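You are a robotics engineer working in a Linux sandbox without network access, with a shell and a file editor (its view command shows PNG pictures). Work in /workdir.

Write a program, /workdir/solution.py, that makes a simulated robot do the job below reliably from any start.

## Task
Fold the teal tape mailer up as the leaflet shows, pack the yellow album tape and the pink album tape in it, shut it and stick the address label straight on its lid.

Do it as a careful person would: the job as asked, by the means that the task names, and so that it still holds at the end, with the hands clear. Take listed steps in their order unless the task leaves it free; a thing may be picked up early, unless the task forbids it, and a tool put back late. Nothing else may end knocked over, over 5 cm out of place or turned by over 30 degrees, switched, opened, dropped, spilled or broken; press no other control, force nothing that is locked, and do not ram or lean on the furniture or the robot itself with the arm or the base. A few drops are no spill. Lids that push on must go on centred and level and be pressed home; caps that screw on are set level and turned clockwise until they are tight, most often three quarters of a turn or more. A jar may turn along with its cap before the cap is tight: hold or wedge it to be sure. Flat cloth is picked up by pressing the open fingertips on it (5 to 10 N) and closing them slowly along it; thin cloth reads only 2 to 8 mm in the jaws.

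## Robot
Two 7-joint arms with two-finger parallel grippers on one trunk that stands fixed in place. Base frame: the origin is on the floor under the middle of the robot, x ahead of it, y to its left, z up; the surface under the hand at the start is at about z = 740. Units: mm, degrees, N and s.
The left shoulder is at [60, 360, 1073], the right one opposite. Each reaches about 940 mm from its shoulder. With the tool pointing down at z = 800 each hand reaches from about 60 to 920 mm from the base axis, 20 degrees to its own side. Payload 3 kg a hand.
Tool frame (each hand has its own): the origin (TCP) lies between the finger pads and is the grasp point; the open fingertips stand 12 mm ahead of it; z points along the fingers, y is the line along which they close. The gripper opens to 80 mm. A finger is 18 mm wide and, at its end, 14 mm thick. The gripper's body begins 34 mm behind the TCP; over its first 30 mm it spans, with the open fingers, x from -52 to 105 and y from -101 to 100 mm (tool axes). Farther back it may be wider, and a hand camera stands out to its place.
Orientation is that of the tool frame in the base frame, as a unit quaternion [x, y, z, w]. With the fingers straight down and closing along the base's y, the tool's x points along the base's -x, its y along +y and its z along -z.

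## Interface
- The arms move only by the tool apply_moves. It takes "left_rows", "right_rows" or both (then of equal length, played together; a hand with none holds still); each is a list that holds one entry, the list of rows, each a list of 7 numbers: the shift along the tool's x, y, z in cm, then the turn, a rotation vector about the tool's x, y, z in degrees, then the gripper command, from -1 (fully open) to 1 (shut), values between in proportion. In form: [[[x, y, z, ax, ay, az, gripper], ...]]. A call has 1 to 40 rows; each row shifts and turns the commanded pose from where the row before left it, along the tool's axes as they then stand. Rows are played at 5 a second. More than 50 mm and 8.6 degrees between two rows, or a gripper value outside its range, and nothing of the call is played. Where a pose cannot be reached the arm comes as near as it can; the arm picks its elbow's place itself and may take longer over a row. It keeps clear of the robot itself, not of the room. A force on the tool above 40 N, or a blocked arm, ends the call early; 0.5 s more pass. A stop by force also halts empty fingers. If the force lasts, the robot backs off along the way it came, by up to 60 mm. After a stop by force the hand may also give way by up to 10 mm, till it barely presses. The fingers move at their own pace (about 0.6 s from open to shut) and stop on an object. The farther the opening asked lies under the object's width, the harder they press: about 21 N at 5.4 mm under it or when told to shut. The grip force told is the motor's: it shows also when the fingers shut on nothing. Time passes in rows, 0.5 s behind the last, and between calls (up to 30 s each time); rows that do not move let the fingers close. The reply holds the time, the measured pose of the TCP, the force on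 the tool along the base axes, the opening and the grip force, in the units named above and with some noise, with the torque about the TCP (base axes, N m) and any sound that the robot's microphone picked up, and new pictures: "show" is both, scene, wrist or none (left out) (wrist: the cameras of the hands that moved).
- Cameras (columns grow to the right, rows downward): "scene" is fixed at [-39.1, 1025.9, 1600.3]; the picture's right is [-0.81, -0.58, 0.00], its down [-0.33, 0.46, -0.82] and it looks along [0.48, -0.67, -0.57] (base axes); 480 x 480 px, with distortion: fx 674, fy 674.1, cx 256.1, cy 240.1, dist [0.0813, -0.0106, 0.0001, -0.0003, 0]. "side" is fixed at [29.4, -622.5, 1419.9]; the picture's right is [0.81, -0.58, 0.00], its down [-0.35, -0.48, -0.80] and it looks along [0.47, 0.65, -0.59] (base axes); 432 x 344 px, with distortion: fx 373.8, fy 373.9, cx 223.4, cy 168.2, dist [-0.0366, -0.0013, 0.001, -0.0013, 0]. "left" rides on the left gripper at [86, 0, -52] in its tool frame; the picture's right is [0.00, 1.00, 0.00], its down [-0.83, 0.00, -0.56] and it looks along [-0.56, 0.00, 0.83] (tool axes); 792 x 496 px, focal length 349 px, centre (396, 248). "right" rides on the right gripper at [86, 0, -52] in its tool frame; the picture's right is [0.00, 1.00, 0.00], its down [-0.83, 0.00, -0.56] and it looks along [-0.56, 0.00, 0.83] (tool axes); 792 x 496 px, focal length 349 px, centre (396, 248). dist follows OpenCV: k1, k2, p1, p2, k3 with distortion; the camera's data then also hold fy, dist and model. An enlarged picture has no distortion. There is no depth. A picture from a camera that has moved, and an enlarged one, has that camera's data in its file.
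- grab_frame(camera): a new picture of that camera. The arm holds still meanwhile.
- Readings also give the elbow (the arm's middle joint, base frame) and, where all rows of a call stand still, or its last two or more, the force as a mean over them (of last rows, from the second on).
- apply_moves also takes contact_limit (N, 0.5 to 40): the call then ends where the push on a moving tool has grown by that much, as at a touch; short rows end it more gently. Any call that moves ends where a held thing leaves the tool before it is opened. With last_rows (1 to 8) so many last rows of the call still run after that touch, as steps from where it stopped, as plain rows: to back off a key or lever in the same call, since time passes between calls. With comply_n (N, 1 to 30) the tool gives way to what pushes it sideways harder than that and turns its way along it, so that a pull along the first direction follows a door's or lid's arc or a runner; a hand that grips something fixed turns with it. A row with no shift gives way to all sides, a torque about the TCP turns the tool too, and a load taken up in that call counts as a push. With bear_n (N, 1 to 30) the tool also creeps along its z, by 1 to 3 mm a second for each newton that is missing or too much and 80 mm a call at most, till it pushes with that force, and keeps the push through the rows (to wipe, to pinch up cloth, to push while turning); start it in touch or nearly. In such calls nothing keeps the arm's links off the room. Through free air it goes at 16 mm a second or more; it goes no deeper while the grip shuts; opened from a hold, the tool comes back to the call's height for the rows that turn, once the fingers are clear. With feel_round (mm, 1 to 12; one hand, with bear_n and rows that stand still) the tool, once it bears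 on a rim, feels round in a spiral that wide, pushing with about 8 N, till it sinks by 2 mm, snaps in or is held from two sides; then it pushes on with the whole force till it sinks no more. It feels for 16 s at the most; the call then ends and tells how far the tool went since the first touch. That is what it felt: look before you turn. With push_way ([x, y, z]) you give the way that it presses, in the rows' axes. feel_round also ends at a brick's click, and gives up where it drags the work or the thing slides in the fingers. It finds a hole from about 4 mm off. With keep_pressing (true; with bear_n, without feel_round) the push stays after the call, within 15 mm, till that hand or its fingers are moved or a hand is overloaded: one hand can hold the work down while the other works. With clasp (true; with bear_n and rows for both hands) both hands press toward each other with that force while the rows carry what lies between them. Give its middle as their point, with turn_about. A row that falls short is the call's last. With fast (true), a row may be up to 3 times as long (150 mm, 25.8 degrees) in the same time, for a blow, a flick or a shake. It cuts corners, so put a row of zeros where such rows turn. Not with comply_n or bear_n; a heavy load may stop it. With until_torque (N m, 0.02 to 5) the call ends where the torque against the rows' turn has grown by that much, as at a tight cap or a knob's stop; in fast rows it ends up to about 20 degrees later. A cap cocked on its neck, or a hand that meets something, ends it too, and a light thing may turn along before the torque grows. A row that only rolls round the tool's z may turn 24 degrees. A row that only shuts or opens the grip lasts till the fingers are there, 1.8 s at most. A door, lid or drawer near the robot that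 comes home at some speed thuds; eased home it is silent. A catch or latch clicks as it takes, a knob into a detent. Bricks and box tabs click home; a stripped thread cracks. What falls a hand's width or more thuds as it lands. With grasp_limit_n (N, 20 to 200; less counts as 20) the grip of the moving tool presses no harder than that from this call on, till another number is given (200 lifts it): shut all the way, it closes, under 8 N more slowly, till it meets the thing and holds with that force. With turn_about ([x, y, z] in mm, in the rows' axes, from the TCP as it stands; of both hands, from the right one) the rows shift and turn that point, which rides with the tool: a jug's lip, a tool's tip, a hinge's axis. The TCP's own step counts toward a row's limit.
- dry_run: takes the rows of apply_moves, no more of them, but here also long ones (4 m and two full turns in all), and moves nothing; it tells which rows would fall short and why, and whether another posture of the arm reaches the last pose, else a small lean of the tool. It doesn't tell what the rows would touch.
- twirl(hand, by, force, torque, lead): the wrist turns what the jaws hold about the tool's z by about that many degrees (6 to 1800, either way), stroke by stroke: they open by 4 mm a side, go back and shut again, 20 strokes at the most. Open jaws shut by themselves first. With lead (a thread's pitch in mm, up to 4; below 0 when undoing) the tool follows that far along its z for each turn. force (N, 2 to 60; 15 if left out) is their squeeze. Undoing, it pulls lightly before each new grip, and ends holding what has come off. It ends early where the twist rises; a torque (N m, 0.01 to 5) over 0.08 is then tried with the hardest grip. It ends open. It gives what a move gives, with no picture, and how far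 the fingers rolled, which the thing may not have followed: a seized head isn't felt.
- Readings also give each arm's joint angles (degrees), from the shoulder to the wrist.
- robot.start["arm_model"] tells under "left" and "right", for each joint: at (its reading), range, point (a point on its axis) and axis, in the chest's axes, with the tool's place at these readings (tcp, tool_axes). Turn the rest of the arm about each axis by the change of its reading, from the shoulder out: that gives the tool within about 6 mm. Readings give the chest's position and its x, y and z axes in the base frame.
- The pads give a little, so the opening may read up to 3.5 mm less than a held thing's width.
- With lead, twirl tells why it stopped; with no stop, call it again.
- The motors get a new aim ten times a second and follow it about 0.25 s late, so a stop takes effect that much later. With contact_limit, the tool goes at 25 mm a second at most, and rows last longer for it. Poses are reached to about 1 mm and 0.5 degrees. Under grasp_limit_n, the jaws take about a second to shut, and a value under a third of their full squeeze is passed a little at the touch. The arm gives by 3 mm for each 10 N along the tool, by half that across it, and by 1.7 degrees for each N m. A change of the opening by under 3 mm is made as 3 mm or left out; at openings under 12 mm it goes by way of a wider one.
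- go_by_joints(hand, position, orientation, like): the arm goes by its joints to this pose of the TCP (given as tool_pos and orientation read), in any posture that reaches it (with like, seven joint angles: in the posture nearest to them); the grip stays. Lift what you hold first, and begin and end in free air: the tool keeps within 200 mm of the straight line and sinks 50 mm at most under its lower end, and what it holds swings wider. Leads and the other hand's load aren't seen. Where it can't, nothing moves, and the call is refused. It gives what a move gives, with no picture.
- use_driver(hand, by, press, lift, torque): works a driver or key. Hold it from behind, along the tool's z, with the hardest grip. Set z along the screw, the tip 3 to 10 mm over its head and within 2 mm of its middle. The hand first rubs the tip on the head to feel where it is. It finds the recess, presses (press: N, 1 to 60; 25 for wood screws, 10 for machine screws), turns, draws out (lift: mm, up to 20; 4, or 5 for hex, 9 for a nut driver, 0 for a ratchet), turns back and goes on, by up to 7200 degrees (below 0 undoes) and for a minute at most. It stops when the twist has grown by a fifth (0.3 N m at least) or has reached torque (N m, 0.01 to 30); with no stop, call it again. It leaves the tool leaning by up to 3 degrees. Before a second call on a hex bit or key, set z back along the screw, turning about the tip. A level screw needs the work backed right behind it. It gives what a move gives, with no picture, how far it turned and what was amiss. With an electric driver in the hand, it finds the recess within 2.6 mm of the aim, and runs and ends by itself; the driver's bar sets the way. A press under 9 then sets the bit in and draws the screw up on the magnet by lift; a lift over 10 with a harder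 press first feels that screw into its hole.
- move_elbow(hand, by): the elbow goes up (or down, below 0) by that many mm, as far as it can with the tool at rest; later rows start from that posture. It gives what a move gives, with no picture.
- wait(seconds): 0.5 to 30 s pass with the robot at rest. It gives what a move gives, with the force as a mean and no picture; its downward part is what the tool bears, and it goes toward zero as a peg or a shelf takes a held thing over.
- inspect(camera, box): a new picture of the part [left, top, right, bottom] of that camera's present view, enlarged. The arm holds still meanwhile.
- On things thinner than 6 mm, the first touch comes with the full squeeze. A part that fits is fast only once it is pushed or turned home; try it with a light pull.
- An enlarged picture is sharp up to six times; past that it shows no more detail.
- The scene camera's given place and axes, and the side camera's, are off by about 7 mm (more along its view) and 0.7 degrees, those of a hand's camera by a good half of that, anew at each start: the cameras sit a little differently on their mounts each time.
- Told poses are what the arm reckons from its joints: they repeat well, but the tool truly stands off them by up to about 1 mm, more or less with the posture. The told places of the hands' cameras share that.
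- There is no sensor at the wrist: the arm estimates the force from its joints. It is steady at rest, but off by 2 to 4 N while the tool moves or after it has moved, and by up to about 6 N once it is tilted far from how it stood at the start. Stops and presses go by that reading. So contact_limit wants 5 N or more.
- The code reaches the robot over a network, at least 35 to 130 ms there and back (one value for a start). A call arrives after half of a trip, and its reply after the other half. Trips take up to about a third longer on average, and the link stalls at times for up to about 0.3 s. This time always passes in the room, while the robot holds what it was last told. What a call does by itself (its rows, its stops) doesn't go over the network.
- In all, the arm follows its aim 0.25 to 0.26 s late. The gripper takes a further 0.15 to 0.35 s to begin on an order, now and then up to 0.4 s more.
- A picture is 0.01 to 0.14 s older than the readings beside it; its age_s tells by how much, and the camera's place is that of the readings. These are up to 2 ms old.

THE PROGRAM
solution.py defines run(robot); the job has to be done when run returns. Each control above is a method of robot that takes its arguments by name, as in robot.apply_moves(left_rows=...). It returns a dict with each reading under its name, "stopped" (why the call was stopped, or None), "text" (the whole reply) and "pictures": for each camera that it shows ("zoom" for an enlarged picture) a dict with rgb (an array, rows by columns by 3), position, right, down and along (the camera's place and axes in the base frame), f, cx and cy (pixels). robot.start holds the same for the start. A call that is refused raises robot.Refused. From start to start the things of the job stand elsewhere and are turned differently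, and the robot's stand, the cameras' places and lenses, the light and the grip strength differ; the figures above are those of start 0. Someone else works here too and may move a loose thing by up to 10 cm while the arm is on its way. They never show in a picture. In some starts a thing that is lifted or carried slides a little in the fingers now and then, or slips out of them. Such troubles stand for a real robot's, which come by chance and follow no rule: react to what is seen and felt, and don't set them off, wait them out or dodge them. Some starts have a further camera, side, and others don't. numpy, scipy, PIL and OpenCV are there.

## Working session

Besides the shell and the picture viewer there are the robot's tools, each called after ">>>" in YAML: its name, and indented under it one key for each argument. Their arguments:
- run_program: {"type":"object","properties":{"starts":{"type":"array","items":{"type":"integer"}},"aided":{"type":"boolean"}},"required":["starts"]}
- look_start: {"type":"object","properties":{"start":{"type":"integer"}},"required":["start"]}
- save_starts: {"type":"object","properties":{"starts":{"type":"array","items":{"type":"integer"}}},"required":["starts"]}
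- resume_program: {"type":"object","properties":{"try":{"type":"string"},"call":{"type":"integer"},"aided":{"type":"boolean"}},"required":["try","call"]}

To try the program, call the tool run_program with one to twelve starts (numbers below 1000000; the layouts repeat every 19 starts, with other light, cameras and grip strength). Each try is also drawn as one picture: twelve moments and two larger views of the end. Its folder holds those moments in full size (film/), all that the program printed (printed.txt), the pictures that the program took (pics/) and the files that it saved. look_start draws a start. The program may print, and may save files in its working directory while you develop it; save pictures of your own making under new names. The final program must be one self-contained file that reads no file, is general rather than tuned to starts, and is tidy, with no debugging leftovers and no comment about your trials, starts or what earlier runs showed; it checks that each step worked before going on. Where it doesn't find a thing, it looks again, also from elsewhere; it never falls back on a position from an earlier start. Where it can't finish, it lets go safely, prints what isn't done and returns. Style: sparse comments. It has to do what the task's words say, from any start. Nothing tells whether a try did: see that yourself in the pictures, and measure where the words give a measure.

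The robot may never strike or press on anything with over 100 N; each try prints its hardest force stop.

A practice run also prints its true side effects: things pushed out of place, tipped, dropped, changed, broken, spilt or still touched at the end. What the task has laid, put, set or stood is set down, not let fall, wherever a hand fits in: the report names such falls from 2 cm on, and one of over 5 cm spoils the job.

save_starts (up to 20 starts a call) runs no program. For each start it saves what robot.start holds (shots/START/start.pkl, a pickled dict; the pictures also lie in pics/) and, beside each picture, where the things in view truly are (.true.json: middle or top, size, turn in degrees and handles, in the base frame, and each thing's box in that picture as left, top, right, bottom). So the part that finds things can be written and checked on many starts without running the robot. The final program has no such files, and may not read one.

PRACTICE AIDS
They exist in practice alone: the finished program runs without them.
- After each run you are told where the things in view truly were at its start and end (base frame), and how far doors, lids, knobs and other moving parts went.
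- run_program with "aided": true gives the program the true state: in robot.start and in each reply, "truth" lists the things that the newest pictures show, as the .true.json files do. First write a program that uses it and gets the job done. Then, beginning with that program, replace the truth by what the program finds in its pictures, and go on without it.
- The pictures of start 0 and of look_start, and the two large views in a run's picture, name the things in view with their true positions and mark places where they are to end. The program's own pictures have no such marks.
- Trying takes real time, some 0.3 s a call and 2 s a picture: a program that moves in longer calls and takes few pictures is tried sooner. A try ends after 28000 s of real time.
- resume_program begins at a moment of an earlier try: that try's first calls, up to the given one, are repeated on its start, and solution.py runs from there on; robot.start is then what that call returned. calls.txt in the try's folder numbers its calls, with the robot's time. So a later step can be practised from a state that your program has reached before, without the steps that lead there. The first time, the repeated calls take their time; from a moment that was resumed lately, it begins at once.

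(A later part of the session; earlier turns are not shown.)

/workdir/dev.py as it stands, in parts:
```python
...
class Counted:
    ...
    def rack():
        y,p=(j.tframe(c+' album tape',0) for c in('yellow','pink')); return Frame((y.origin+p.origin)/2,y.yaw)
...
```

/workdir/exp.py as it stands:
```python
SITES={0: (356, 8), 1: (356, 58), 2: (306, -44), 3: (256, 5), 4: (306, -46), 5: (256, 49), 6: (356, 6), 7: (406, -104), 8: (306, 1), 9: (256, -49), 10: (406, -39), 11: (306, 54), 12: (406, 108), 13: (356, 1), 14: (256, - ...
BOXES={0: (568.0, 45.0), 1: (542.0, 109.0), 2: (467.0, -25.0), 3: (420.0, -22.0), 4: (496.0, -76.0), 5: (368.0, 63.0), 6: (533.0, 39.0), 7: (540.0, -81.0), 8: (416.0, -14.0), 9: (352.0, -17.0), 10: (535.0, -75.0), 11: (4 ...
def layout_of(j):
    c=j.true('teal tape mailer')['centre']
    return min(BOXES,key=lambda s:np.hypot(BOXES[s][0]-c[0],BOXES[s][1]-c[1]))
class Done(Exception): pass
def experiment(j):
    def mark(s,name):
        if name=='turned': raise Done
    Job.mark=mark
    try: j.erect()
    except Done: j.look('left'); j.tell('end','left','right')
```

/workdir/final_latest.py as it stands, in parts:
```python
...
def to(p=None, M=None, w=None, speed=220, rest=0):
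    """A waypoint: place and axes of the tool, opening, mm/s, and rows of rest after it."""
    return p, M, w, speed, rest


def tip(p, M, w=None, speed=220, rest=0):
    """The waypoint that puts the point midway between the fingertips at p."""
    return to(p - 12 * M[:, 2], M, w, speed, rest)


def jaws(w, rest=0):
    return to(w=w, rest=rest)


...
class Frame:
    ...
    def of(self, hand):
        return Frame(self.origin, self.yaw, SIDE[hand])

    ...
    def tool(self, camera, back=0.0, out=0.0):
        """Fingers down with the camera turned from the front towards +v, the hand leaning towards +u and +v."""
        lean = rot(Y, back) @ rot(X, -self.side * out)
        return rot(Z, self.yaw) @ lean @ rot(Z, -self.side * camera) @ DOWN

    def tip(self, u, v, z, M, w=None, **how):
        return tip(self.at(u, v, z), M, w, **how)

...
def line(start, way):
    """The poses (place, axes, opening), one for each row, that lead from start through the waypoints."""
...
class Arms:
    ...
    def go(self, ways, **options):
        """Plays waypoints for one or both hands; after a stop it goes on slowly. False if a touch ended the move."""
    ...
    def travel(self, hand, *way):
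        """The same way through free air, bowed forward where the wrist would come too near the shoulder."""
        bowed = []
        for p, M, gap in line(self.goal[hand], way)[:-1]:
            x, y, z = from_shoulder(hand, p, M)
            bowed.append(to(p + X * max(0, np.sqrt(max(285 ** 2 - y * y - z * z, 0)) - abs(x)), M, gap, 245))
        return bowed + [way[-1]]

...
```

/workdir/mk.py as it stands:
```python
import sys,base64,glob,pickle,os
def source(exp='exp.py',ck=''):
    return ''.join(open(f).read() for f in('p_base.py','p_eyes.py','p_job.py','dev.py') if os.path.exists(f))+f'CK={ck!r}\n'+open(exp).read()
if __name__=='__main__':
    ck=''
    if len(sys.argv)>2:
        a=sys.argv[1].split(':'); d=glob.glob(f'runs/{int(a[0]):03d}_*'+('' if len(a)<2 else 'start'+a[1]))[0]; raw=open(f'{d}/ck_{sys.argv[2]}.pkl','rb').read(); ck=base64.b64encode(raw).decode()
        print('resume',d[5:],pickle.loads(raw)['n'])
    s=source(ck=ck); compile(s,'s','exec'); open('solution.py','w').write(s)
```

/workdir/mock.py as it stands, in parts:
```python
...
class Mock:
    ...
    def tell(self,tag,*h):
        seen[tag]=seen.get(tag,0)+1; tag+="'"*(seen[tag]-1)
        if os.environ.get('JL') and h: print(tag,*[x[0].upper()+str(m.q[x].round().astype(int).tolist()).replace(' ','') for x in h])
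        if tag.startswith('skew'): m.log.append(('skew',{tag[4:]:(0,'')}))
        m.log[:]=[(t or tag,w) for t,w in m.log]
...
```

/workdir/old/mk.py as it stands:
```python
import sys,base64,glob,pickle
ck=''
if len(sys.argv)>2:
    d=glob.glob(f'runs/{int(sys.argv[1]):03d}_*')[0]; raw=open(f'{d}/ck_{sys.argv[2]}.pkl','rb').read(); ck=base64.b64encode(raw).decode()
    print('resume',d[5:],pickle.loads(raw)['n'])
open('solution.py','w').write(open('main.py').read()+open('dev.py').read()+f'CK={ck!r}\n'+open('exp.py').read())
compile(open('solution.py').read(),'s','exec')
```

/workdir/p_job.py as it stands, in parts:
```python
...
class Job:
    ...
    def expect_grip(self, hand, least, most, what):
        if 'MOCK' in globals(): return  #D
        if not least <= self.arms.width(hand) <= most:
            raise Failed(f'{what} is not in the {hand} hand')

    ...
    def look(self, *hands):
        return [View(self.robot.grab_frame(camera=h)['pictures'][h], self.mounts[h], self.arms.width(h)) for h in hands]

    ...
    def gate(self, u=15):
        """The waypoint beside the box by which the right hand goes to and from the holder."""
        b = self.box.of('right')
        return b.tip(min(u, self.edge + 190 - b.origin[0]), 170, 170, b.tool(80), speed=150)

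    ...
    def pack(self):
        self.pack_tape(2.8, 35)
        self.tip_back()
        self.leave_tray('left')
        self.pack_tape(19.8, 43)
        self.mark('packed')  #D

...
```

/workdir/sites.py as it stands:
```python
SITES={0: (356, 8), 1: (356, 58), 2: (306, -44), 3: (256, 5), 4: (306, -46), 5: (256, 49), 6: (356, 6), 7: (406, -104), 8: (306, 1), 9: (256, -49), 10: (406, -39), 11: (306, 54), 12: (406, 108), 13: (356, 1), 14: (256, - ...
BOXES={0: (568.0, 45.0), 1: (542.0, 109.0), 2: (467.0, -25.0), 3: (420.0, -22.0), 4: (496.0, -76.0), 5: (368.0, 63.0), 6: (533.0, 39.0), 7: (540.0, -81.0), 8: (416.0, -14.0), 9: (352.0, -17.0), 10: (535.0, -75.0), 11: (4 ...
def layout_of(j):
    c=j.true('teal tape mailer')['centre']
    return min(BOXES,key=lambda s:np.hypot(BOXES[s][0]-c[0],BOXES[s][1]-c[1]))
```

>>> run_program:
  starts: [262,243,259,254]
  aided: true

```text
start 262: the program ran to its end; ended at 82 s after 41 calls; force stops 1, the hardest at 40 N; side effects: tape mailer front is still touched; picture: runs/149_start262/film.png
truly, at the start (base frame, mm): teal tape mailer middle [386.0, -57.0, 741.0], turned -97.0 degrees; yellow album tape middle [417.0, -445.0, 783.0], turned 135.0 degrees; teal tape mailer inside top [390.0, -57.0, 743.0], turned -97.0 degrees; pink album tape middle [367.0, -494.0, 783.0], turned 135.0 degrees; address label middle [274.0, 281.0, 815.0], turned -69.0 degrees; red pole magnet middle [765.0, 1.0, 759.0], turned 90.0 degrees; blue pole magnet middle [765.0, 28.0, 759.0], turned 90.0 degrees; teal tape mailer tuck flap middle [639.0, -88.0, 741.0], turned to -0.0 degrees (shut 90.0, open 0.0); blue pole magnet middle [765.0, 55.0, 759.0], turned 90.0 degrees; teal tape mailer left lid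 wing middle [570.0, 21.0, 741.0], turned to 0.0 degrees (shut 90.0, open 0.0); red pole magnet middle [765.0, 82.0, 759.0], turned 90.0 degrees; red pole magnet middle [805.0, 1.0, 759.0], turned 90.0 degrees; blue pole magnet middle [805.0, 28.0, 759.0], turned 90.0 degrees; teal tape mailer lid middle [558.0, -78.0, 741.0], turned to -0.0 degrees (shut 90.0, open 0.0); red pole magnet middle [805.0, 55.0, 759.0], turned 90.0 degrees; magnet block middle [785.0, 55.0, 748.0], turned 90.0 degrees
truly, at the end (base frame, mm): teal tape mailer middle [372.0, -97.0, 743.0], turned -90.0 degrees; yellow album tape middle [417.0, -445.0, 783.0], turned 135.0 degrees; teal tape mailer inside top [376.0, -97.0, 744.0], turned -90.0 degrees; pink album tape middle [367.0, -494.0, 783.0], turned 135.0 degrees; address label middle [274.0, 281.0, 815.0], turned -69.0 degrees; teal tape mailer right front ear middle [315.0, -207.0, 773.0], turned to 0.0 degrees (shut 90.0, open 0.0); teal tape mailer front wall middle [315.0, -97.0, 774.0], turned to 88.0 degrees (shut 90.0, open 0.0); teal tape mailer right outer wall middle [372.0, -216.0, 743.0], turned to 0.1 degrees (shut 90.0, open 0.0); teal tape mailer right wall top middle [372.0, -249.0, 743.0], turned to -0.0 degrees (shut 90.0, open 0.0); teal tape mailer right back ear middle [441.0, -206.0, 768.0], turned to 0.5 degrees (shut 90.0, open 0.0); teal tape mailer back wall middle [442.0, -96.0, 769.0], turned to 65.5 degrees (shut 90.0, open 0.0); teal tape mailer right inner wall middle [372.0, -283.0, 743.0], turned to -0.0 degrees (shut 90.0, open 0.0); teal tape mailer left front ear middle [315.0, 13.0, 773.0], turned to 0.0 degrees (shut 90.0, open 0.0); teal tape mailer right lid wing middle [479.0, -196.0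, 847.0], turned to 0.5 degrees (shut 90.0, open 0.0); teal tape mailer lid middle [479.0, -96.0, 846.0], turned to 0.2 degrees (shut 90.0, open 0.0); teal tape mailer left outer wall middle [372.0, 22.0, 743.0], turned to 0.4 degrees (shut 90.0, open 0.0)
truly, parts that move: teal tape mailer tuck flap turns from 90 (shut) to 0 (open) degrees: -0 at the start, -0 to 1 on the way, 1 at the end; teal tape mailer left lid wing turns from 90 (shut) to 0 (open) degrees: 0 at the start, 0 to 0.2 on the way, 0.2 at the end; teal tape mailer lid turns from 90 (shut) to 0 (open) degrees: -0 at the start, -2.5 to 4.6 on the way, 0.2 at the end; teal tape mailer right inner wall turns from 90 (shut) to 0 (open) degrees: 0 at the start, 0 to 0 on the way, -0 at the end; teal tape mailer right wall top turns from 90 (shut) to 0 (open) degrees: 0 at the start, 0 to 0 on the way, -0 at the end; teal tape mailer right outer wall turns from 90 (shut) to 0 (open) degrees: -0 at the start, -1.1 to 0.8 on the way, 0.1 at the end; teal tape mailer right back ear turns from 90 (shut) to 0 (open) degrees: 0 at the start, -0.1 to 0.5 on the way, 0.5 at the end; teal tape mailer left inner wall turns from 90 (shut) to 0 (open) degrees: 0 at the start, 0 to 0 on the way, -0 at the end
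end t82 L(11,260,279.6) F(-0,0,1) w50.2 R(-56,-60,35.1) F(-1,-2,-1) w2.7 box(1,0,3) y0 t1 bw=66 fw=88

start 243: the program ran to its end; ended at 85 s after 41 calls; force stops 0; side effects: tape mailer front is still touched; picture: runs/149_start243/film.png
truly, at the start (base frame, mm): teal tape mailer middle [386.0, -57.0, 741.0], turned -97.0 degrees; yellow album tape middle [417.0, -445.0, 783.0], turned 135.0 degrees; teal tape mailer inside top [390.0, -57.0, 743.0], turned -97.0 degrees; pink album tape middle [367.0, -494.0, 783.0], turned 135.0 degrees; address label middle [274.0, 281.0, 815.0], turned -69.0 degrees; pickup leaflet middle [626.0, -470.0, 873.0], turned 90.0 degrees; power tube middle [435.0, -607.0, 794.0], turned -90.0 degrees; teal tape mailer left lid wing middle [570.0, 21.0, 741.0], turned to 0.0 degrees (shut 90.0, open 0.0); tape holder middle [392.0, -470.0, 751.0], turned 135.0 degrees; teal tape mailer lid middle [558.0, -78.0, 741.0], turned to -0.0 degrees (shut 90.0, open 0.0); blue pole magnet middle [765.0, 28.0, 759.0], turned 90.0 degrees; blue pole magnet middle [765.0, 55.0, 759.0], turned 90.0 degrees; teal tape mailer left back ear middle [485.0, 42.0, 741.0], turned to 0.0 degrees (shut 90.0, open 0.0); teal tape mailer tuck flap middle [639.0, -88.0, 741.0], turned to -0.0 degrees (shut 90.0, open 0.0); red pole magnet middle [765.0, 1.0, 759.0], turned 90.0 degrees; mailer leaflet middle [595.0, 274.0, 873.0], turned -88.0 degrees
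truly, at the end (base frame, mm): teal tape mailer middle [373.0, -98.0, 743.0], turned -90.0 degrees; yellow album tape middle [417.0, -445.0, 783.0], turned 135.0 degrees; teal tape mailer inside top [377.0, -98.0, 744.0], turned -90.0 degrees; pink album tape middle [367.0, -494.0, 783.0], turned 135.0 degrees; address label middle [274.0, 281.0, 815.0], turned -69.0 degrees; teal tape mailer right front ear middle [316.0, -208.0, 773.0], turned to 0.0 degrees (shut 90.0, open 0.0); teal tape mailer front wall middle [316.0, -98.0, 774.0], turned to 87.7 degrees (shut 90.0, open 0.0); teal tape mailer right outer wall middle [373.0, -217.0, 743.0], turned to 0.0 degrees (shut 90.0, open 0.0); teal tape mailer right wall top middle [373.0, -251.0, 743.0], turned to -0.0 degrees (shut 90.0, open 0.0); teal tape mailer right back ear middle [442.0, -207.0, 768.0], turned to 0.3 degrees (shut 90.0, open 0.0); teal tape mailer back wall middle [443.0, -97.0, 769.0], turned to 65.3 degrees (shut 90.0, open 0.0); teal tape mailer right inner wall middle [373.0, -284.0, 743.0], turned to -0.0 degrees (shut 90.0, open 0.0); teal tape mailer left front ear middle [315.0, 12.0, 773.0], turned to -0.0 degrees (shut 90.0, open 0.0); teal tape mailer right lid wing middle [480.0, -197.0, 846.0], turned to 0.3 degrees (shut 90.0, open 0.0); teal tape mailer lid middle [480.0, -97.0, 846.0], turned to 0.3 degrees (shut 90.0, open 0.0); teal tape mailer left outer wall middle [372.0, 21.0, 743.0], turned to 0.8 degrees (shut 90.0, open 0.0)
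truly, parts that move: teal tape mailer left lid wing turns from 90 (shut) to 0 (open) degrees: 0 at the start, 0 to 0.2 on the way, 0.2 at the end; teal tape mailer lid turns from 90 (shut) to 0 (open) degrees: -0 at the start, -2.2 to 4.2 on the way, 0.3 at the end; teal tape mailer left back ear turns from 90 (shut) to 0 (open) degrees: 0 at the start, 0 to 0.1 on the way, 0.1 at the end; teal tape mailer tuck flap turns from 90 (shut) to 0 (open) degrees: -0 at the start, -0 to 0.8 on the way, 0.8 at the end; teal tape mailer right inner wall turns from 90 (shut) to 0 (open) degrees: 0 at the start, 0 to 0 on the way, -0 at the end; teal tape mailer right wall top turns from 90 (shut) to 0 (open) degrees: 0 at the start, 0 to 0 on the way, -0 at the end; teal tape mailer right outer wall turns from 90 (shut) to 0 (open) degrees: -0 at the start, -0.7 to 0.7 on the way, 0 at the end; teal tape mailer right back ear turns from 90 (shut) to 0 (open) degrees: 0 at the start, -0.1 to 0.3 on the way, 0.3 at the end
end t85 L(11,259,279.8) F(-2,-1,-0) w50.2 R(-55,-61,34.3) F(0,1,2) w2.7 box(2,-1,3) y0 t1 bw=65 fw=88

start 259: the program ran to its end; ended at 84 s after 41 calls; force stops 0; side effects: tape mailer front is still touched; picture: runs/149_start259/film.png
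truly, at the start (base frame, mm): teal tape mailer middle [551.0, 123.0, 741.0], turned -100.0 degrees; yellow album tape middle [571.0, -224.0, 783.0], turned -109.0 degrees; teal tape mailer inside top [554.0, 123.0, 743.0], turned -100.0 degrees; pink album tape middle [637.0, -247.0, 783.0], turned -109.0 degrees; address label middle [545.0, 454.0, 815.0], turned -82.0 degrees; tape holder middle [604.0, -236.0, 751.0], turned -109.0 degrees; power tube middle [635.0, -407.0, 794.0], turned -90.0 degrees; pickup leaflet middle [826.0, -270.0, 873.0], turned 90.0 degrees; preamp tube middle [570.0, -407.0, 780.0], turned -90.0 degrees; rectifier tube middle [635.0, -465.0, 788.0], turned -90.0 degrees; preamp tube middle [570.0, -465.0, 780.0], turned -90.0 degrees; label feeder middle [583.0, 459.0, 777.0], turned -82.0 degrees; tube block middle [590.0, -465.0, 750.0], turned -90.0 degrees; teal tape mailer right inner wall middle [518.0, -60.0, 741.0], turned to 0.0 degrees (shut 90.0, open 0.0); power tube middle [635.0, -523.0, 794.0], turned -90.0 degrees; teal tape mailer right wall top middle [524.0, -27.0, 741.0], turned to 0.0 degrees (shut 90.0, open 0.0)
truly, at the end (base frame, mm): teal tape mailer middle [479.0, 105.0, 743.0], turned -90.0 degrees; yellow album tape middle [571.0, -224.0, 783.0], turned -109.0 degrees; teal tape mailer inside top [483.0, 105.0, 744.0], turned -90.0 degrees; pink album tape middle [637.0, -247.0, 783.0], turned -109.0 degrees; address label middle [545.0, 454.0, 815.0], turned -82.0 degrees; teal tape mailer right front ear middle [422.0, -5.0, 773.0], turned to 0.0 degrees (shut 90.0, open 0.0); teal tape mailer front wall middle [422.0, 104.0, 774.0], turned to 87.8 degrees (shut 90.0, open 0.0); teal tape mailer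 right outer wall middle [479.0, -14.0, 743.0], turned to 0.2 degrees (shut 90.0, open 0.0); teal tape mailer right wall top middle [480.0, -48.0, 743.0], turned to -0.0 degrees (shut 90.0, open 0.0); teal tape mailer right back ear middle [548.0, -5.0, 768.0], turned to 0.2 degrees (shut 90.0, open 0.0); teal tape mailer back wall middle [549.0, 105.0, 769.0], turned to 65.6 degrees (shut 90.0, open 0.0); teal tape mailer right inner wall middle [480.0, -82.0, 743.0], turned to -0.0 degrees (shut 90.0, open 0.0); teal tape mailer left front ear middle [422.0, 214.0, 773.0], turned to 0.0 degrees (shut 90.0, open 0.0); teal tape mailer right lid wing middle [586.0, 5.0, 847.0], turned to 0.1 degrees (shut 90.0, open 0.0); teal tape mailer lid middle [586.0, 105.0, 846.0], turned to 0.3 degrees (shut 90.0, open 0.0); teal tape mailer left outer wall middle [479.0, 224.0, 743.0], turned to 0.0 degrees (shut 90.0, open 0.0)
truly, parts that move: teal tape mailer right inner wall turns from 90 (shut) to 0 (open) degrees: 0 at the start, 0 to 0 on the way, -0 at the end; teal tape mailer right wall top turns from 90 (shut) to 0 (open) degrees: 0 at the start, 0 to 0 on the way, -0 at the end; teal tape mailer left inner wall turns from 90 (shut) to 0 (open) degrees: 0 at the start, 0 to 0 on the way, 0 at the end; teal tape mailer left wall top turns from 90 (shut) to 0 (open) degrees: 0 at the start, 0 to 0 on the way, -0 at the end; teal tape mailer left outer wall turns from 90 (shut) to 0 (open) degrees: -0 at the start, -0.1 to 0.5 on the way, 0 at the end; teal tape mailer left front ear turns from 90 (shut) to 0 (open) degrees: -0 at the start, -0 to -0 on the way, 0 at the end; teal tape mailer front wall turns from 90 (shut) to 0 (open) degrees: 0 at the start, -31.3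 to 90.3 on the way, 87.8 at the end; teal tape mailer right front ear turns from 90 (shut) to 0 (open) degrees: -0 at the start, -0 to -0 on the way, 0 at the end
end t84 L(11,259,279.3) F(0,-1,-0) w49.9 R(-56,-60,32.7) F(-1,-0,1) w2.9 box(1,2,3) y0 t1 bw=66 fw=88

start 254: the program ran to its end; ended at 88 s after 47 calls; force stops 0; side effects: tape mailer front is still touched; picture: runs/149_start254/film.png
truly, at the start (base frame, mm): teal tape mailer middle [540.0, -81.0, 741.0], turned -89.0 degrees; yellow album tape middle [592.0, -388.0, 783.0], turned 167.0 degrees; teal tape mailer inside top [544.0, -81.0, 743.0], turned -89.0 degrees; pink album tape middle [576.0, -456.0, 783.0], turned 167.0 degrees; address label middle [498.0, 280.0, 815.0], turned -104.0 degrees; teal tape mailer left inner wall middle [536.0, 105.0, 741.0], turned to 0.0 degrees (shut 90.0, open 0.0); teal tape mailer left wall top middle [537.0, 72.0, 741.0], turned to 0.0 degrees (shut 90.0, open 0.0); label feeder middle [535.0, 271.0, 777.0], turned -104.0 degrees; teal tape mailer left outer wall middle [537.0, 38.0, 741.0], turned to -0.0 degrees (shut 90.0, open 0.0); teal tape mailer left back ear middle [623.0, 31.0, 741.0], turned to 0.0 degrees (shut 90.0, open 0.0); teal tape mailer left front ear middle [452.0, 27.0, 741.0], turned to -0.0 degrees (shut 90.0, open 0.0); teal tape mailer left lid wing middle [711.0, 23.0, 741.0], turned to 0.0 degrees (shut 90.0, open 0.0); mailer leaflet middle [797.0, 268.0, 873.0], turned -86.0 degrees; teal tape mailer back wall middle [627.0, -79.0, 741.0], turned to -0.0 degrees (shut 90.0, open 0.0); tape holder middle [584.0, -422.0, 751.0], turned 167.0 degrees; teal tape mailer front wall middle [453.0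, -83.0, 741.0], turned to 0.0 degrees (shut 90.0, open 0.0)
truly, at the end (base frame, mm): teal tape mailer middle [479.0, -96.0, 743.0], turned -90.0 degrees; yellow album tape middle [592.0, -388.0, 783.0], turned 167.0 degrees; teal tape mailer inside top [483.0, -96.0, 744.0], turned -90.0 degrees; pink album tape middle [576.0, -456.0, 783.0], turned 167.0 degrees; address label middle [498.0, 280.0, 815.0], turned -104.0 degrees; teal tape mailer left front ear middle [422.0, 13.0, 773.0], turned to 0.0 degrees (shut 90.0, open 0.0); teal tape mailer front wall middle [422.0, -96.0, 774.0], turned to 87.8 degrees (shut 90.0, open 0.0); teal tape mailer left outer wall middle [479.0, 23.0, 743.0], turned to 0.1 degrees (shut 90.0, open 0.0); teal tape mailer left wall top middle [479.0, 56.0, 743.0], turned to -0.0 degrees (shut 90.0, open 0.0); teal tape mailer left back ear middle [548.0, 14.0, 768.0], turned to 0.3 degrees (shut 90.0, open 0.0); teal tape mailer back wall middle [549.0, -96.0, 769.0], turned to 65.4 degrees (shut 90.0, open 0.0); teal tape mailer left inner wall middle [479.0, 90.0, 743.0], turned to -0.0 degrees (shut 90.0, open 0.0); teal tape mailer right front ear middle [422.0, -206.0, 773.0], turned to 0.0 degrees (shut 90.0, open 0.0); teal tape mailer left lid wing middle [586.0, 3.0, 847.0], turned to 0.3 degrees (shut 90.0, open 0.0); teal tape mailer lid middle [586.0, -96.0, 846.0], turned to 0.3 degrees (shut 90.0, open 0.0); teal tape mailer right outer wall middle [479.0, -215.0, 743.0], turned to 0.0 degrees (shut 90.0, open 0.0)
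truly, parts that move: teal tape mailer left inner wall turns from 90 (shut) to 0 (open) degrees: 0 at the start, 0 to 0 on the way, -0 at the end; teal tape mailer left wall top turns from 90 (shut) to 0 (open) degrees: 0 at the start, 0 to 0 on the way, -0 at the end; teal tape mailer left outer wall turns from 90 (shut) to 0 (open) degrees: -0 at the start, -0.8 to 0.6 on the way, 0.1 at the end; teal tape mailer left back ear turns from 90 (shut) to 0 (open) degrees: 0 at the start, -0.2 to 0.3 on the way, 0.3 at the end; teal tape mailer left front ear turns from 90 (shut) to 0 (open) degrees: -0 at the start, -0 to -0 on the way, 0 at the end; teal tape mailer left lid wing turns from 90 (shut) to 0 (open) degrees: 0 at the start, -0.3 to 0.3 on the way, 0.3 at the end; teal tape mailer back wall turns from 90 (shut) to 0 (open) degrees: -0 at the start, -0 to 136.2 on the way, 65.4 at the end; teal tape mailer front wall turns from 90 (shut) to 0 (open) degrees: 0 at the start, -31.6 to 89.8 on the way, 87.8 at the end
end t88 L(-56,60,34.9) F(1,-2,1) w2.8 R(11,-259,279.9) F(-1,-1,-1) w50.0 box(1,1,3) y0 t1 bw=65 fw=88
```

```bash
cd /workdir && cut -c1-170 runs/149_start262/trace.txt | tail -22; grep -h -B1 -A1 '^  !' runs/1[0-4]*_start*/trace.txt | grep -A1 '^  !.*force on' | grep -v '^  !\|^--' | awk '{print $1}' | sort | uniq -c | sort -rn | head
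```

```text
  > the mat 0.67 (215,520,0)
  > the flat mailer 0.99 (387,-57,-7) err(1.0,-0.0,-0.4)
  > the mat again 0.67 (210,520,0)
  > the label 0.40 (276,282,21) err(2.3,0.2,0.0)
  > close flat mailer 0.86 (387,-56,-7) err(0.9,0.9,-0.5)
  > final flat mailer 0.98 (387,-57,-7) err(0.9,-0.0,-0.2)
hold #23 t32 L(100,22,7.4) F(-1,3,20) w79.8 box(0,0,2) y0 t0
push #24 t36 R(-130,-25,0.4) F(-7,-4,3) w0.0 box(0,0,2) y0 t0
shove #25 t39 R(-107,-26,82.2) F(-4,-6,2) w0.0 box(7,0,27) y0 t26 bw=26 fw=8
hop #27 t44 R(-108,-61,12.8) F(2,-2,1) w43.7 box(1,0,7) y0 t5 bw=5
scoop #28 t48 R(-52,-59,114.9) F(2,-0,-1) w43.7 box(13,-0,40) y0 t37 bw=33 fw=5 lid=5
pinch #29 t51 L(101,22,8.3) F(2,2,20) w80.2 R(-58,-60,90.6) F(9,1,-0) w2.7 box(9,0,36) y0 t32 bw=28 fw=21 lid=4
  ! 31 stopped in row 8 (right hand): the force on the tool passed its limit at 40 N (the reading
stood #31 t55 L(100,21,7.9) F(1,-1,3) w80.2 R(-57,-60,33.6) F(0,-5,2) w2.7 box(0,0,2) y0 t0 fw=89
slid #33 t58 R(-56,-60,34.8) F(0,-2,1) w2.7 box(0,-1,2) y0 t1 bw=7
lid #34 t62 L(210,34,5.3) F(-1,2,13) w50.2 box(0,-1,2) y0 t1 bw=2 lid=-2
T100 #35 t66 R(65,-61,142.4) F(1,-7,15) w2.7 box(67,-1,57) y0 t100 bw=100 fw=-33
off #36 t69 R(65,-60,142.2) F(2,-7,14) w2.7 box(67,-1,57) y0 t100 bw=100 fw=-33
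T138 #37 t72 R(152,-60,107.7) F(2,-7,6) w2.7 box(97,0,41) y0 t138 bw=136 fw=-25
turned #39 t82 R(-56,-60,35.1) F(-1,-2,-1) w2.7 box(1,0,3) y0 t1 bw=66 fw=88
  > back wall 66 0.95
end #41 t82 L(11,260,279.6) F(-0,0,1) w50.2 R(-56,-60,35.1) F(-1,-2,-1) w2.7 box(1,0,3) y0 t1 bw=66 fw=88
     10 tape
      6 r90
      6 picked
      4 stood
      4 in
      1 shut
      1 shove
      1 push
      1 peeled
      1 handed
```

```bash
cd /workdir && cat > e_drop4.py <<'E'
def note(*a):
    with open('trace.txt','a') as fh: print(*a,file=fh)
def experiment(j):
    st=dict(n=0); Job.mark=lambda s,n:None; take=Job.take_tape
    def take2(j):
        old=list(j.slots); take(j); st['n']+=1
        if st['n'] in (1,3):
            p,M,_=j.arms.goal['right']; v=[s for s in old if s not in j.slots][0]
            if st['n']==1:
                j.go({'right':[j.rack.tip(4,v,150,M),j.rack.tip(4,v,74,M,speed=40),jaws(30,rest=4),to(p,M,speed=80)]})
            else:
                b=j.box.of('right'); path=line(j.arms.goal['right'],j.arms.travel('right',j.gate(),b.tip(-20,70,170,b.tool(90,-28),speed=150)))
                k=int(.3*len(path)); j.go({'right':[to(q,N,0 if i<k-2 else 40,245) for i,(q,N,_) in enumerate(path)]})
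            j.go({'right':[jaws(0,rest=3)]})
            j.expect_grip('right',13,19,'the tape')
    Job.take_tape=take2; j.stray=None; j.off_middle=0
    j.pack(); j.look('right'); j.tell('end')
E
cat sites.py e_drop4.py > exp.py; python3 mk.py 126:216 tray
```

```text
resume 126_start216 99
```

>>> resume_program:
  try: "126_start216"
  call: 99
  aided: true

```text
start 216: the program ran to its end; ended at 417 s after 93 calls; force stops 0; side effects: none; picture: runs/150_start216/film.png
truly, at the start (base frame, mm): teal tape mailer middle [540.0, -81.0, 741.0], turned -89.0 degrees; yellow album tape middle [592.0, -388.0, 783.0], turned 167.0 degrees; teal tape mailer inside top [544.0, -81.0, 743.0], turned -89.0 degrees; pink album tape middle [576.0, -456.0, 783.0], turned 167.0 degrees; address label middle [498.0, 280.0, 815.0], turned -104.0 degrees; teal tape mailer left front ear middle [452.0, 27.0, 741.0], turned to -0.0 degrees (shut 90.0, open 0.0); teal tape mailer left wall top middle [537.0, 72.0, 741.0], turned to 0.0 degrees (shut 90.0, open 0.0); teal tape mailer left outer wall middle [537.0, 38.0, 741.0], turned to -0.0 degrees (shut 90.0, open 0.0); teal tape mailer left inner wall middle [536.0, 105.0, 741.0], turned to 0.0 degrees (shut 90.0, open 0.0); teal tape mailer left back ear middle [623.0, 31.0, 741.0], turned to 0.0 degrees (shut 90.0, open 0.0); teal tape mailer front wall middle [453.0, -83.0, 741.0], turned to 0.0 degrees (shut 90.0, open 0.0); label feeder middle [535.0, 271.0, 777.0], turned -104.0 degrees; teal tape mailer back wall middle [627.0, -79.0, 741.0], turned to -0.0 degrees (shut 90.0, open 0.0); teal tape mailer left lid wing middle [711.0, 23.0, 741.0], turned to 0.0 degrees (shut 90.0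, open 0.0); teal tape mailer right inner wall middle [544.0, -267.0, 741.0], turned to 0.0 degrees (shut 90.0, open 0.0); teal tape mailer right front ear middle [457.0, -193.0, 741.0], turned to -0.0 degrees (shut 90.0, open 0.0)
truly, at the end (base frame, mm): teal tape mailer middle [473.0, -45.0, 741.0], turned -90.0 degrees; yellow album tape middle [493.0, -38.0, 751.0], turned -90.0 degrees; teal tape mailer inside top [477.0, -45.0, 743.0], turned -90.0 degrees; pink album tape middle [493.0, -45.0, 768.0], turned 90.0 degrees; address label middle [498.0, 280.0, 815.0], turned -104.0 degrees; teal tape mailer tuck flap middle [541.0, -45.0, 939.0], turned to -1.4 degrees (shut 90.0, open 0.0); teal tape mailer left lid wing middle [534.0, 54.0, 858.0], turned to 1.2 degrees (shut 90.0, open 0.0); teal tape mailer left wall top middle [473.0, 40.0, 803.0], turned to 80.2 degrees (shut 90.0, open 0.0); teal tape mailer lid middle [534.0, -45.0, 857.0], turned to -3.6 degrees (shut 90.0, open 0.0); teal tape mailer right lid wing middle [534.0, -145.0, 858.0], turned to -1.3 degrees (shut 90.0, open 0.0); teal tape mailer left front ear middle [441.0, 40.0, 771.0], turned to 89.5 degrees (shut 90.0, open 0.0); teal tape mailer left outer wall middle [473.0, 43.0, 772.0], turned to 89.6 degrees (shut 90.0, open 0.0); teal tape mailer left inner wall middle [473.0, 36.0, 774.0], turned to 99.0 degrees (shut 90.0, open 0.0); teal tape mailer left back ear middle [505.0, 40.0, 771.0], turned to 89.5 degrees (shut 90.0, open 0.0); teal tape mailer right wall top middle [472.0, -130.0, 803.0], turned to 84.2 degrees (shut 90.0, open 0.0); label feeder middle [535.0, 271.0, 777.0], turned -104.0 degrees
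truly, parts that move: teal tape mailer left front ear turns from 90 (shut) to 0 (open) degrees: -0 at the start, -0 to 141.7 on the way, 89.5 at the end; teal tape mailer left wall top turns from 90 (shut) to 0 (open) degrees: 0 at the start, 0 to 80.3 on the way, 80.2 at the end; teal tape mailer left outer wall turns from 90 (shut) to 0 (open) degrees: -0 at the start, -0.8 to 99.9 on the way, 89.6 at the end; teal tape mailer left inner wall turns from 90 (shut) to 0 (open) degrees: 0 at the start, 0 to 120.4 on the way, 99 at the end; teal tape mailer left back ear turns from 90 (shut) to 0 (open) degrees: 0 at the start, -0.1 to 131.7 on the way, 89.5 at the end; teal tape mailer front wall turns from 90 (shut) to 0 (open) degrees: 0 at the start, -31.2 to 92.4 on the way, 89.5 at the end; teal tape mailer back wall turns from 90 (shut) to 0 (open) degrees: -0 at the start, -0 to 136.2 on the way, 89.4 at the end; teal tape mailer left lid wing turns from 90 (shut) to 0 (open) degrees: 0 at the start, 0 to 1.2 on the way, 1.2 at the end
Trying again: the tape is not in the right hand.
Trying again: the tape is not in the right hand.
end t417 box(1,0,1) y0 t0 lid=-4 liw=99 lwt=80 rwt=84 ~P(21,1,28)y90t0 ~Y(21,8,11)y-90t180
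```

```bash
cd /workdir && grep -h '> change\|^again' runs/150_start216/trace.txt | cut -c1-90; python3 fin.py && cp solution.py old/final_151.py && cp p_job.py old/p_job_151.py && cp p_eyes.py old/p_eyes_151.py && diff old/final_148.py solution.py
```

```text
again: the tape is not in the right hand #112 t279 L(-78,183,324.8) F(-1,1,1) w79.9 R(98,-
  > change 0.09 (549,-474,84)
again: the tape is not in the right hand #160 t356 L(-78,183,325.1) F(-2,1,0) w79.7 R(-20,
  > change 0.80 (531,-318,12)
unused in teal {'b'}
unused in wood {'b'}
1252 lines; longest 145
626c626
<                      ((120, 0), (100, -20), (80, -30), (60, -30), (40, -22), (20, -10), (4, 0))] + [pinch.at(speed=15)]})
---
>                      ((120, 0), (100, -20), (80, -23), (60, -16), (40, -8), (20, -2), (4, 0))] + [pinch.at(speed=15)]})
```

>>> run_program:
  starts: [272,273,274,275,276,277,278,279,280,281]

```text
start 272: the program ran to its end; ended at 558 s after 242 calls; force stops 0; side effects: none; picture: runs/151_start272/film.png
truly, at the start (base frame, mm): teal tape mailer middle [533.0, 39.0, 741.0], turned -119.0 degrees; yellow album tape middle [592.0, -276.0, 783.0], turned 160.0 degrees; teal tape mailer inside top [536.0, 37.0, 743.0], turned -119.0 degrees; pink album tape middle [568.0, -341.0, 783.0], turned 160.0 degrees; address label middle [482.0, 345.0, 815.0], turned -93.0 degrees; teal tape mailer left inner wall middle [624.0, 201.0, 741.0], turned to 0.0 degrees (shut 90.0, open 0.0); teal tape mailer left wall top middle [607.0, 172.0, 741.0], turned to 0.0 degrees (shut 90.0, open 0.0); tape holder middle [580.0, -308.0, 751.0], turned 160.0 degrees; label feeder middle [520.0, 343.0, 777.0], turned -93.0 degrees; teal tape mailer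 left outer wall middle [591.0, 142.0, 741.0], turned to -0.0 degrees (shut 90.0, open 0.0); mailer leaflet middle [789.0, 365.0, 873.0], turned -90.0 degrees; teal tape mailer left front ear middle [512.0, 176.0, 741.0], turned to -0.0 degrees (shut 90.0, open 0.0); teal tape mailer left back ear middle [661.0, 93.0, 741.0], turned to 0.0 degrees (shut 90.0, open 0.0); power tube middle [585.0, -507.0, 794.0], turned -90.0 degrees; preamp tube middle [520.0, -507.0, 780.0], turned -90.0 degrees; pickup leaflet middle [776.0, -370.0, 873.0], turned 90.0 degrees
truly, at the end (base frame, mm): teal tape mailer middle [439.0, 6.0, 741.0], turned -90.0 degrees; yellow album tape middle [459.0, 8.0, 751.0], turned 90.0 degrees; teal tape mailer inside top [443.0, 6.0, 743.0], turned -90.0 degrees; pink album tape middle [458.0, 9.0, 768.0], turned 90.0 degrees; address label middle [440.0, -11.0, 802.0], turned -89.0 degrees; teal tape mailer left wall top middle [439.0, 91.0, 803.0], turned to 81.5 degrees (shut 90.0, open 0.0); teal tape mailer right wall top middle [440.0, -79.0, 803.0], turned to 82.8 degrees (shut 90.0, open 0.0); teal tape mailer left outer wall middle [438.0, 95.0, 772.0], turned to 89.6 degrees (shut 90.0, open 0.0); teal tape mailer left front ear middle [407.0, 91.0, 771.0], turned to 89.5 degrees (shut 90.0, open 0.0); teal tape mailer left lid wing middle [439.0, 80.0, 778.0], turned to 99.2 degrees (shut 90.0, open 0.0); label feeder middle [520.0, 343.0, 777.0], turned -93.0 degrees; teal tape mailer left inner wall middle [439.0, 88.0, 774.0], turned to 97.8 degrees (shut 90.0, open 0.0); teal tape mailer right outer wall middle [440.0, -82.0, 772.0], turned to 89.6 degrees (shut 90.0, open 0.0); teal tape mailer right front ear middle [408.0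, -79.0, 771.0], turned to 89.5 degrees (shut 90.0, open 0.0); teal tape mailer right lid wing middle [440.0, -68.0, 778.0], turned to 97.5 degrees (shut 90.0, open 0.0); teal tape mailer right inner wall middle [440.0, -75.0, 773.0], turned to 96.4 degrees (shut 90.0, open 0.0)
truly, parts that move: teal tape mailer left inner wall turns from 90 (shut) to 0 (open) degrees: 0 at the start, 0 to 119.2 on the way, 97.8 at the end; teal tape mailer left wall top turns from 90 (shut) to 0 (open) degrees: 0 at the start, 0 to 99.1 on the way, 81.5 at the end; teal tape mailer left outer wall turns from 90 (shut) to 0 (open) degrees: -0 at the start, -0 to 90.4 on the way, 89.6 at the end; teal tape mailer left front ear turns from 90 (shut) to 0 (open) degrees: -0 at the start, -0 to 150.6 on the way, 89.5 at the end; teal tape mailer left back ear turns from 90 (shut) to 0 (open) degrees: 0 at the start, 0 to 133.6 on the way, 89.5 at the end; teal tape mailer right inner wall turns from 90 (shut) to 0 (open) degrees: 0 at the start, 0 to 120.4 on the way, 96.4 at the end; teal tape mailer right wall top turns from 90 (shut) to 0 (open) degrees: 0 at the start, 0 to 83.1 on the way, 82.8 at the end; teal tape mailer front wall turns from 90 (shut) to 0 (open) degrees: 0 at the start, -31.2 to 92.4 on the way, 89.3 at the end
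Trying again: the tape is not in the right hand.
The mailer is folded, packed, shut and labelled.

start 273: the program ran to its end; ended at 510 s after 221 calls; force stops 0; side effects: none; picture: runs/151_start273/film.png
truly, at the start (base frame, mm): teal tape mailer middle [540.0, -81.0, 741.0], turned -89.0 degrees; yellow album tape middle [592.0, -388.0, 783.0], turned 167.0 degrees; teal tape mailer inside top [544.0, -81.0, 743.0], turned -89.0 degrees; pink album tape middle [576.0, -456.0, 783.0], turned 167.0 degrees; address label middle [498.0, 280.0, 815.0], turned -104.0 degrees; teal tape mailer left front ear middle [452.0, 27.0, 741.0], turned to -0.0 degrees (shut 90.0, open 0.0); teal tape mailer left wall top middle [537.0, 72.0, 741.0], turned to 0.0 degrees (shut 90.0, open 0.0); teal tape mailer left inner wall middle [536.0, 105.0, 741.0], turned to 0.0 degrees (shut 90.0, open 0.0); teal tape mailer left outer wall middle [537.0, 38.0, 741.0], turned to -0.0 degrees (shut 90.0, open 0.0); teal tape mailer left back ear middle [623.0, 31.0, 741.0], turned to 0.0 degrees (shut 90.0, open 0.0); tape holder middle [584.0, -422.0, 751.0], turned 167.0 degrees; label feeder middle [535.0, 271.0, 777.0], turned -104.0 degrees; teal tape mailer front wall middle [453.0, -83.0, 741.0], turned to 0.0 degrees (shut 90.0, open 0.0); teal tape mailer right inner wall middle [544.0, -267.0, 741.0], turned to 0.0 degrees (shut 90.0, open 0.0); teal tape mailer back wall middle [627.0, -79.0, 741.0], turned to -0.0 degrees (shut 90.0, open 0.0); teal tape mailer right wall top middle [543.0, -234.0, 741.0], turned to 0.0 degrees (shut 90.0, open 0.0)
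truly, at the end (base frame, mm): teal tape mailer middle [475.0, -43.0, 741.0], turned -90.0 degrees; yellow album tape middle [494.0, -44.0, 751.0], turned -90.0 degrees; teal tape mailer inside top [479.0, -43.0, 743.0], turned -90.0 degrees; pink album tape middle [494.0, -44.0, 768.0], turned -90.0 degrees; address label middle [478.0, -61.0, 802.0], turned -90.0 degrees; teal tape mailer left wall top middle [474.0, 42.0, 803.0], turned to 80.0 degrees (shut 90.0, open 0.0); teal tape mailer left front ear middle [442.0, 42.0, 771.0], turned to 89.5 degrees (shut 90.0, open 0.0); teal tape mailer left lid wing middle [475.0, 31.0, 778.0], turned to 98.4 degrees (shut 90.0, open 0.0); teal tape mailer left outer wall middle [474.0, 45.0, 772.0], turned to 89.6 degrees (shut 90.0, open 0.0); teal tape mailer left inner wall middle [474.0, 38.0, 774.0], turned to 99.2 degrees (shut 90.0, open 0.0); teal tape mailer left back ear middle [505.0, 42.0, 770.0], turned to 89.5 degrees (shut 90.0, open 0.0); teal tape mailer lid middle [475.0, -43.0, 800.0], turned to 91.5 degrees (shut 90.0, open 0.0); teal tape mailer right wall top middle [475.0, -128.0, 803.0], turned to 85.7 degrees (shut 90.0, open 0.0); label feeder middle [535.0, 271.0, 777.0], turned -104.0 degrees; teal tape mailer front wall middle [418.0, -43.0, 772.0], turned to 89.3 degrees (shut 90.0, open 0.0); teal tape mailer tuck flap middle [421.0, -43.0, 771.0], turned to 88.1 degrees (shut 90.0, open 0.0)
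truly, parts that move: teal tape mailer left front ear turns from 90 (shut) to 0 (open) degrees: -0 at the start, -0 to 143.8 on the way, 89.5 at the end; teal tape mailer left wall top turns from 90 (shut) to 0 (open) degrees: 0 at the start, 0 to 80.2 on the way, 80 at the end; teal tape mailer left inner wall turns from 90 (shut) to 0 (open) degrees: 0 at the start, 0 to 119.6 on the way, 99.2 at the end; teal tape mailer left outer wall turns from 90 (shut) to 0 (open) degrees: -0 at the start, -0.7 to 100.4 on the way, 89.6 at the end; teal tape mailer left back ear turns from 90 (shut) to 0 (open) degrees: 0 at the start, -0.1 to 130.9 on the way, 89.5 at the end; teal tape mailer front wall turns from 90 (shut) to 0 (open) degrees: 0 at the start, -31 to 92.4 on the way, 89.3 at the end; teal tape mailer right inner wall turns from 90 (shut) to 0 (open) degrees: 0 at the start, 0 to 110.1 on the way, 93.6 at the end; teal tape mailer back wall turns from 90 (shut) to 0 (open) degrees: -0 at the start, -0 to 136.1 on the way, 90.9 at the end
The mailer is folded, packed, shut and labelled.

start 274: the program ran to its end; ended at 513 s after 224 calls; force stops 0; side effects: none; picture: runs/151_start274/film.png
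truly, at the start (base frame, mm): teal tape mailer middle [416.0, -14.0, 741.0], turned -74.0 degrees; yellow album tape middle [494.0, -341.0, 783.0], turned 144.0 degrees; teal tape mailer inside top [420.0, -12.0, 743.0], turned -74.0 degrees; pink album tape middle [452.0, -398.0, 783.0], turned 144.0 degrees; address label middle [394.0, 393.0, 815.0], turned -93.0 degrees; teal tape mailer left lid wing middle [555.0, 129.0, 741.0], turned to 0.0 degrees (shut 90.0, open 0.0); teal tape mailer tuck flap middle [660.0, 55.0, 741.0], turned to -0.0 degrees (shut 90.0, open 0.0); teal tape mailer lid middle [582.0, 33.0, 741.0], turned to -0.0 degrees (shut 90.0, open 0.0); teal tape mailer left back ear middle [468.0, 115.0, 741.0], turned to 0.0 degrees (shut 90.0, open 0.0); tape holder middle [473.0, -369.0, 751.0], turned 144.0 degrees; teal tape mailer back wall middle [500.0, 10.0, 741.0], turned to -0.0 degrees (shut 90.0, open 0.0); power tube middle [535.0, -507.0, 794.0], turned -90.0 degrees; preamp tube middle [470.0, -507.0, 780.0], turned -90.0 degrees; mailer leaflet middle [695.0, 379.0, 873.0], turned -95.0 degrees; teal tape mailer right lid wing middle [609.0, -62.0, 741.0], turned to 0.0 degrees (shut 90.0, open 0.0); teal tape mailer right inner wall middle [466.0, -193.0, 741.0], turned to 0.0 degrees (shut 90.0, open 0.0)
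truly, at the end (base frame, mm): teal tape mailer middle [438.0, 3.0, 741.0], turned -90.0 degrees; yellow album tape middle [457.0, 6.0, 751.0], turned 89.0 degrees; teal tape mailer inside top [442.0, 2.0, 743.0], turned -90.0 degrees; address label middle [439.0, -16.0, 802.0], turned -90.0 degrees; teal tape mailer right wall top middle [437.0, -83.0, 803.0], turned to 82.3 degrees (shut 90.0, open 0.0); teal tape mailer left wall top middle [439.0, 88.0, 803.0], turned to 82.0 degrees (shut 90.0, open 0.0); label feeder middle [432.0, 391.0, 777.0], turned -93.0 degrees; teal tape mailer right outer wall middle [437.0, -86.0, 772.0], turned to 89.6 degrees (shut 90.0, open 0.0); teal tape mailer left outer wall middle [439.0, 91.0, 772.0], turned to 89.6 degrees (shut 90.0, open 0.0); teal tape mailer left front ear middle [407.0, 88.0, 771.0], turned to 89.5 degrees (shut 90.0, open 0.0); teal tape mailer right front ear middle [405.0, -82.0, 771.0], turned to 89.5 degrees (shut 90.0, open 0.0); teal tape mailer left lid wing middle [439.0, 77.0, 778.0], turned to 96.4 degrees (shut 90.0, open 0.0); teal tape mailer right lid wing middle [438.0, -71.0, 778.0], turned to 97.7 degrees (shut 90.0, open 0.0); teal tape mailer right inner wall middle [437.0, -79.0, 773.0], turned to 97.0 degrees (shut 90.0, open 0.0); teal tape mailer left inner wall middle [439.0, 84.0, 773.0], turned to 97.3 degrees (shut 90.0, open 0.0); teal tape mailer right back ear middle [468.0, -83.0, 770.0], turned to 89.5 degrees (shut 90.0, open 0.0)
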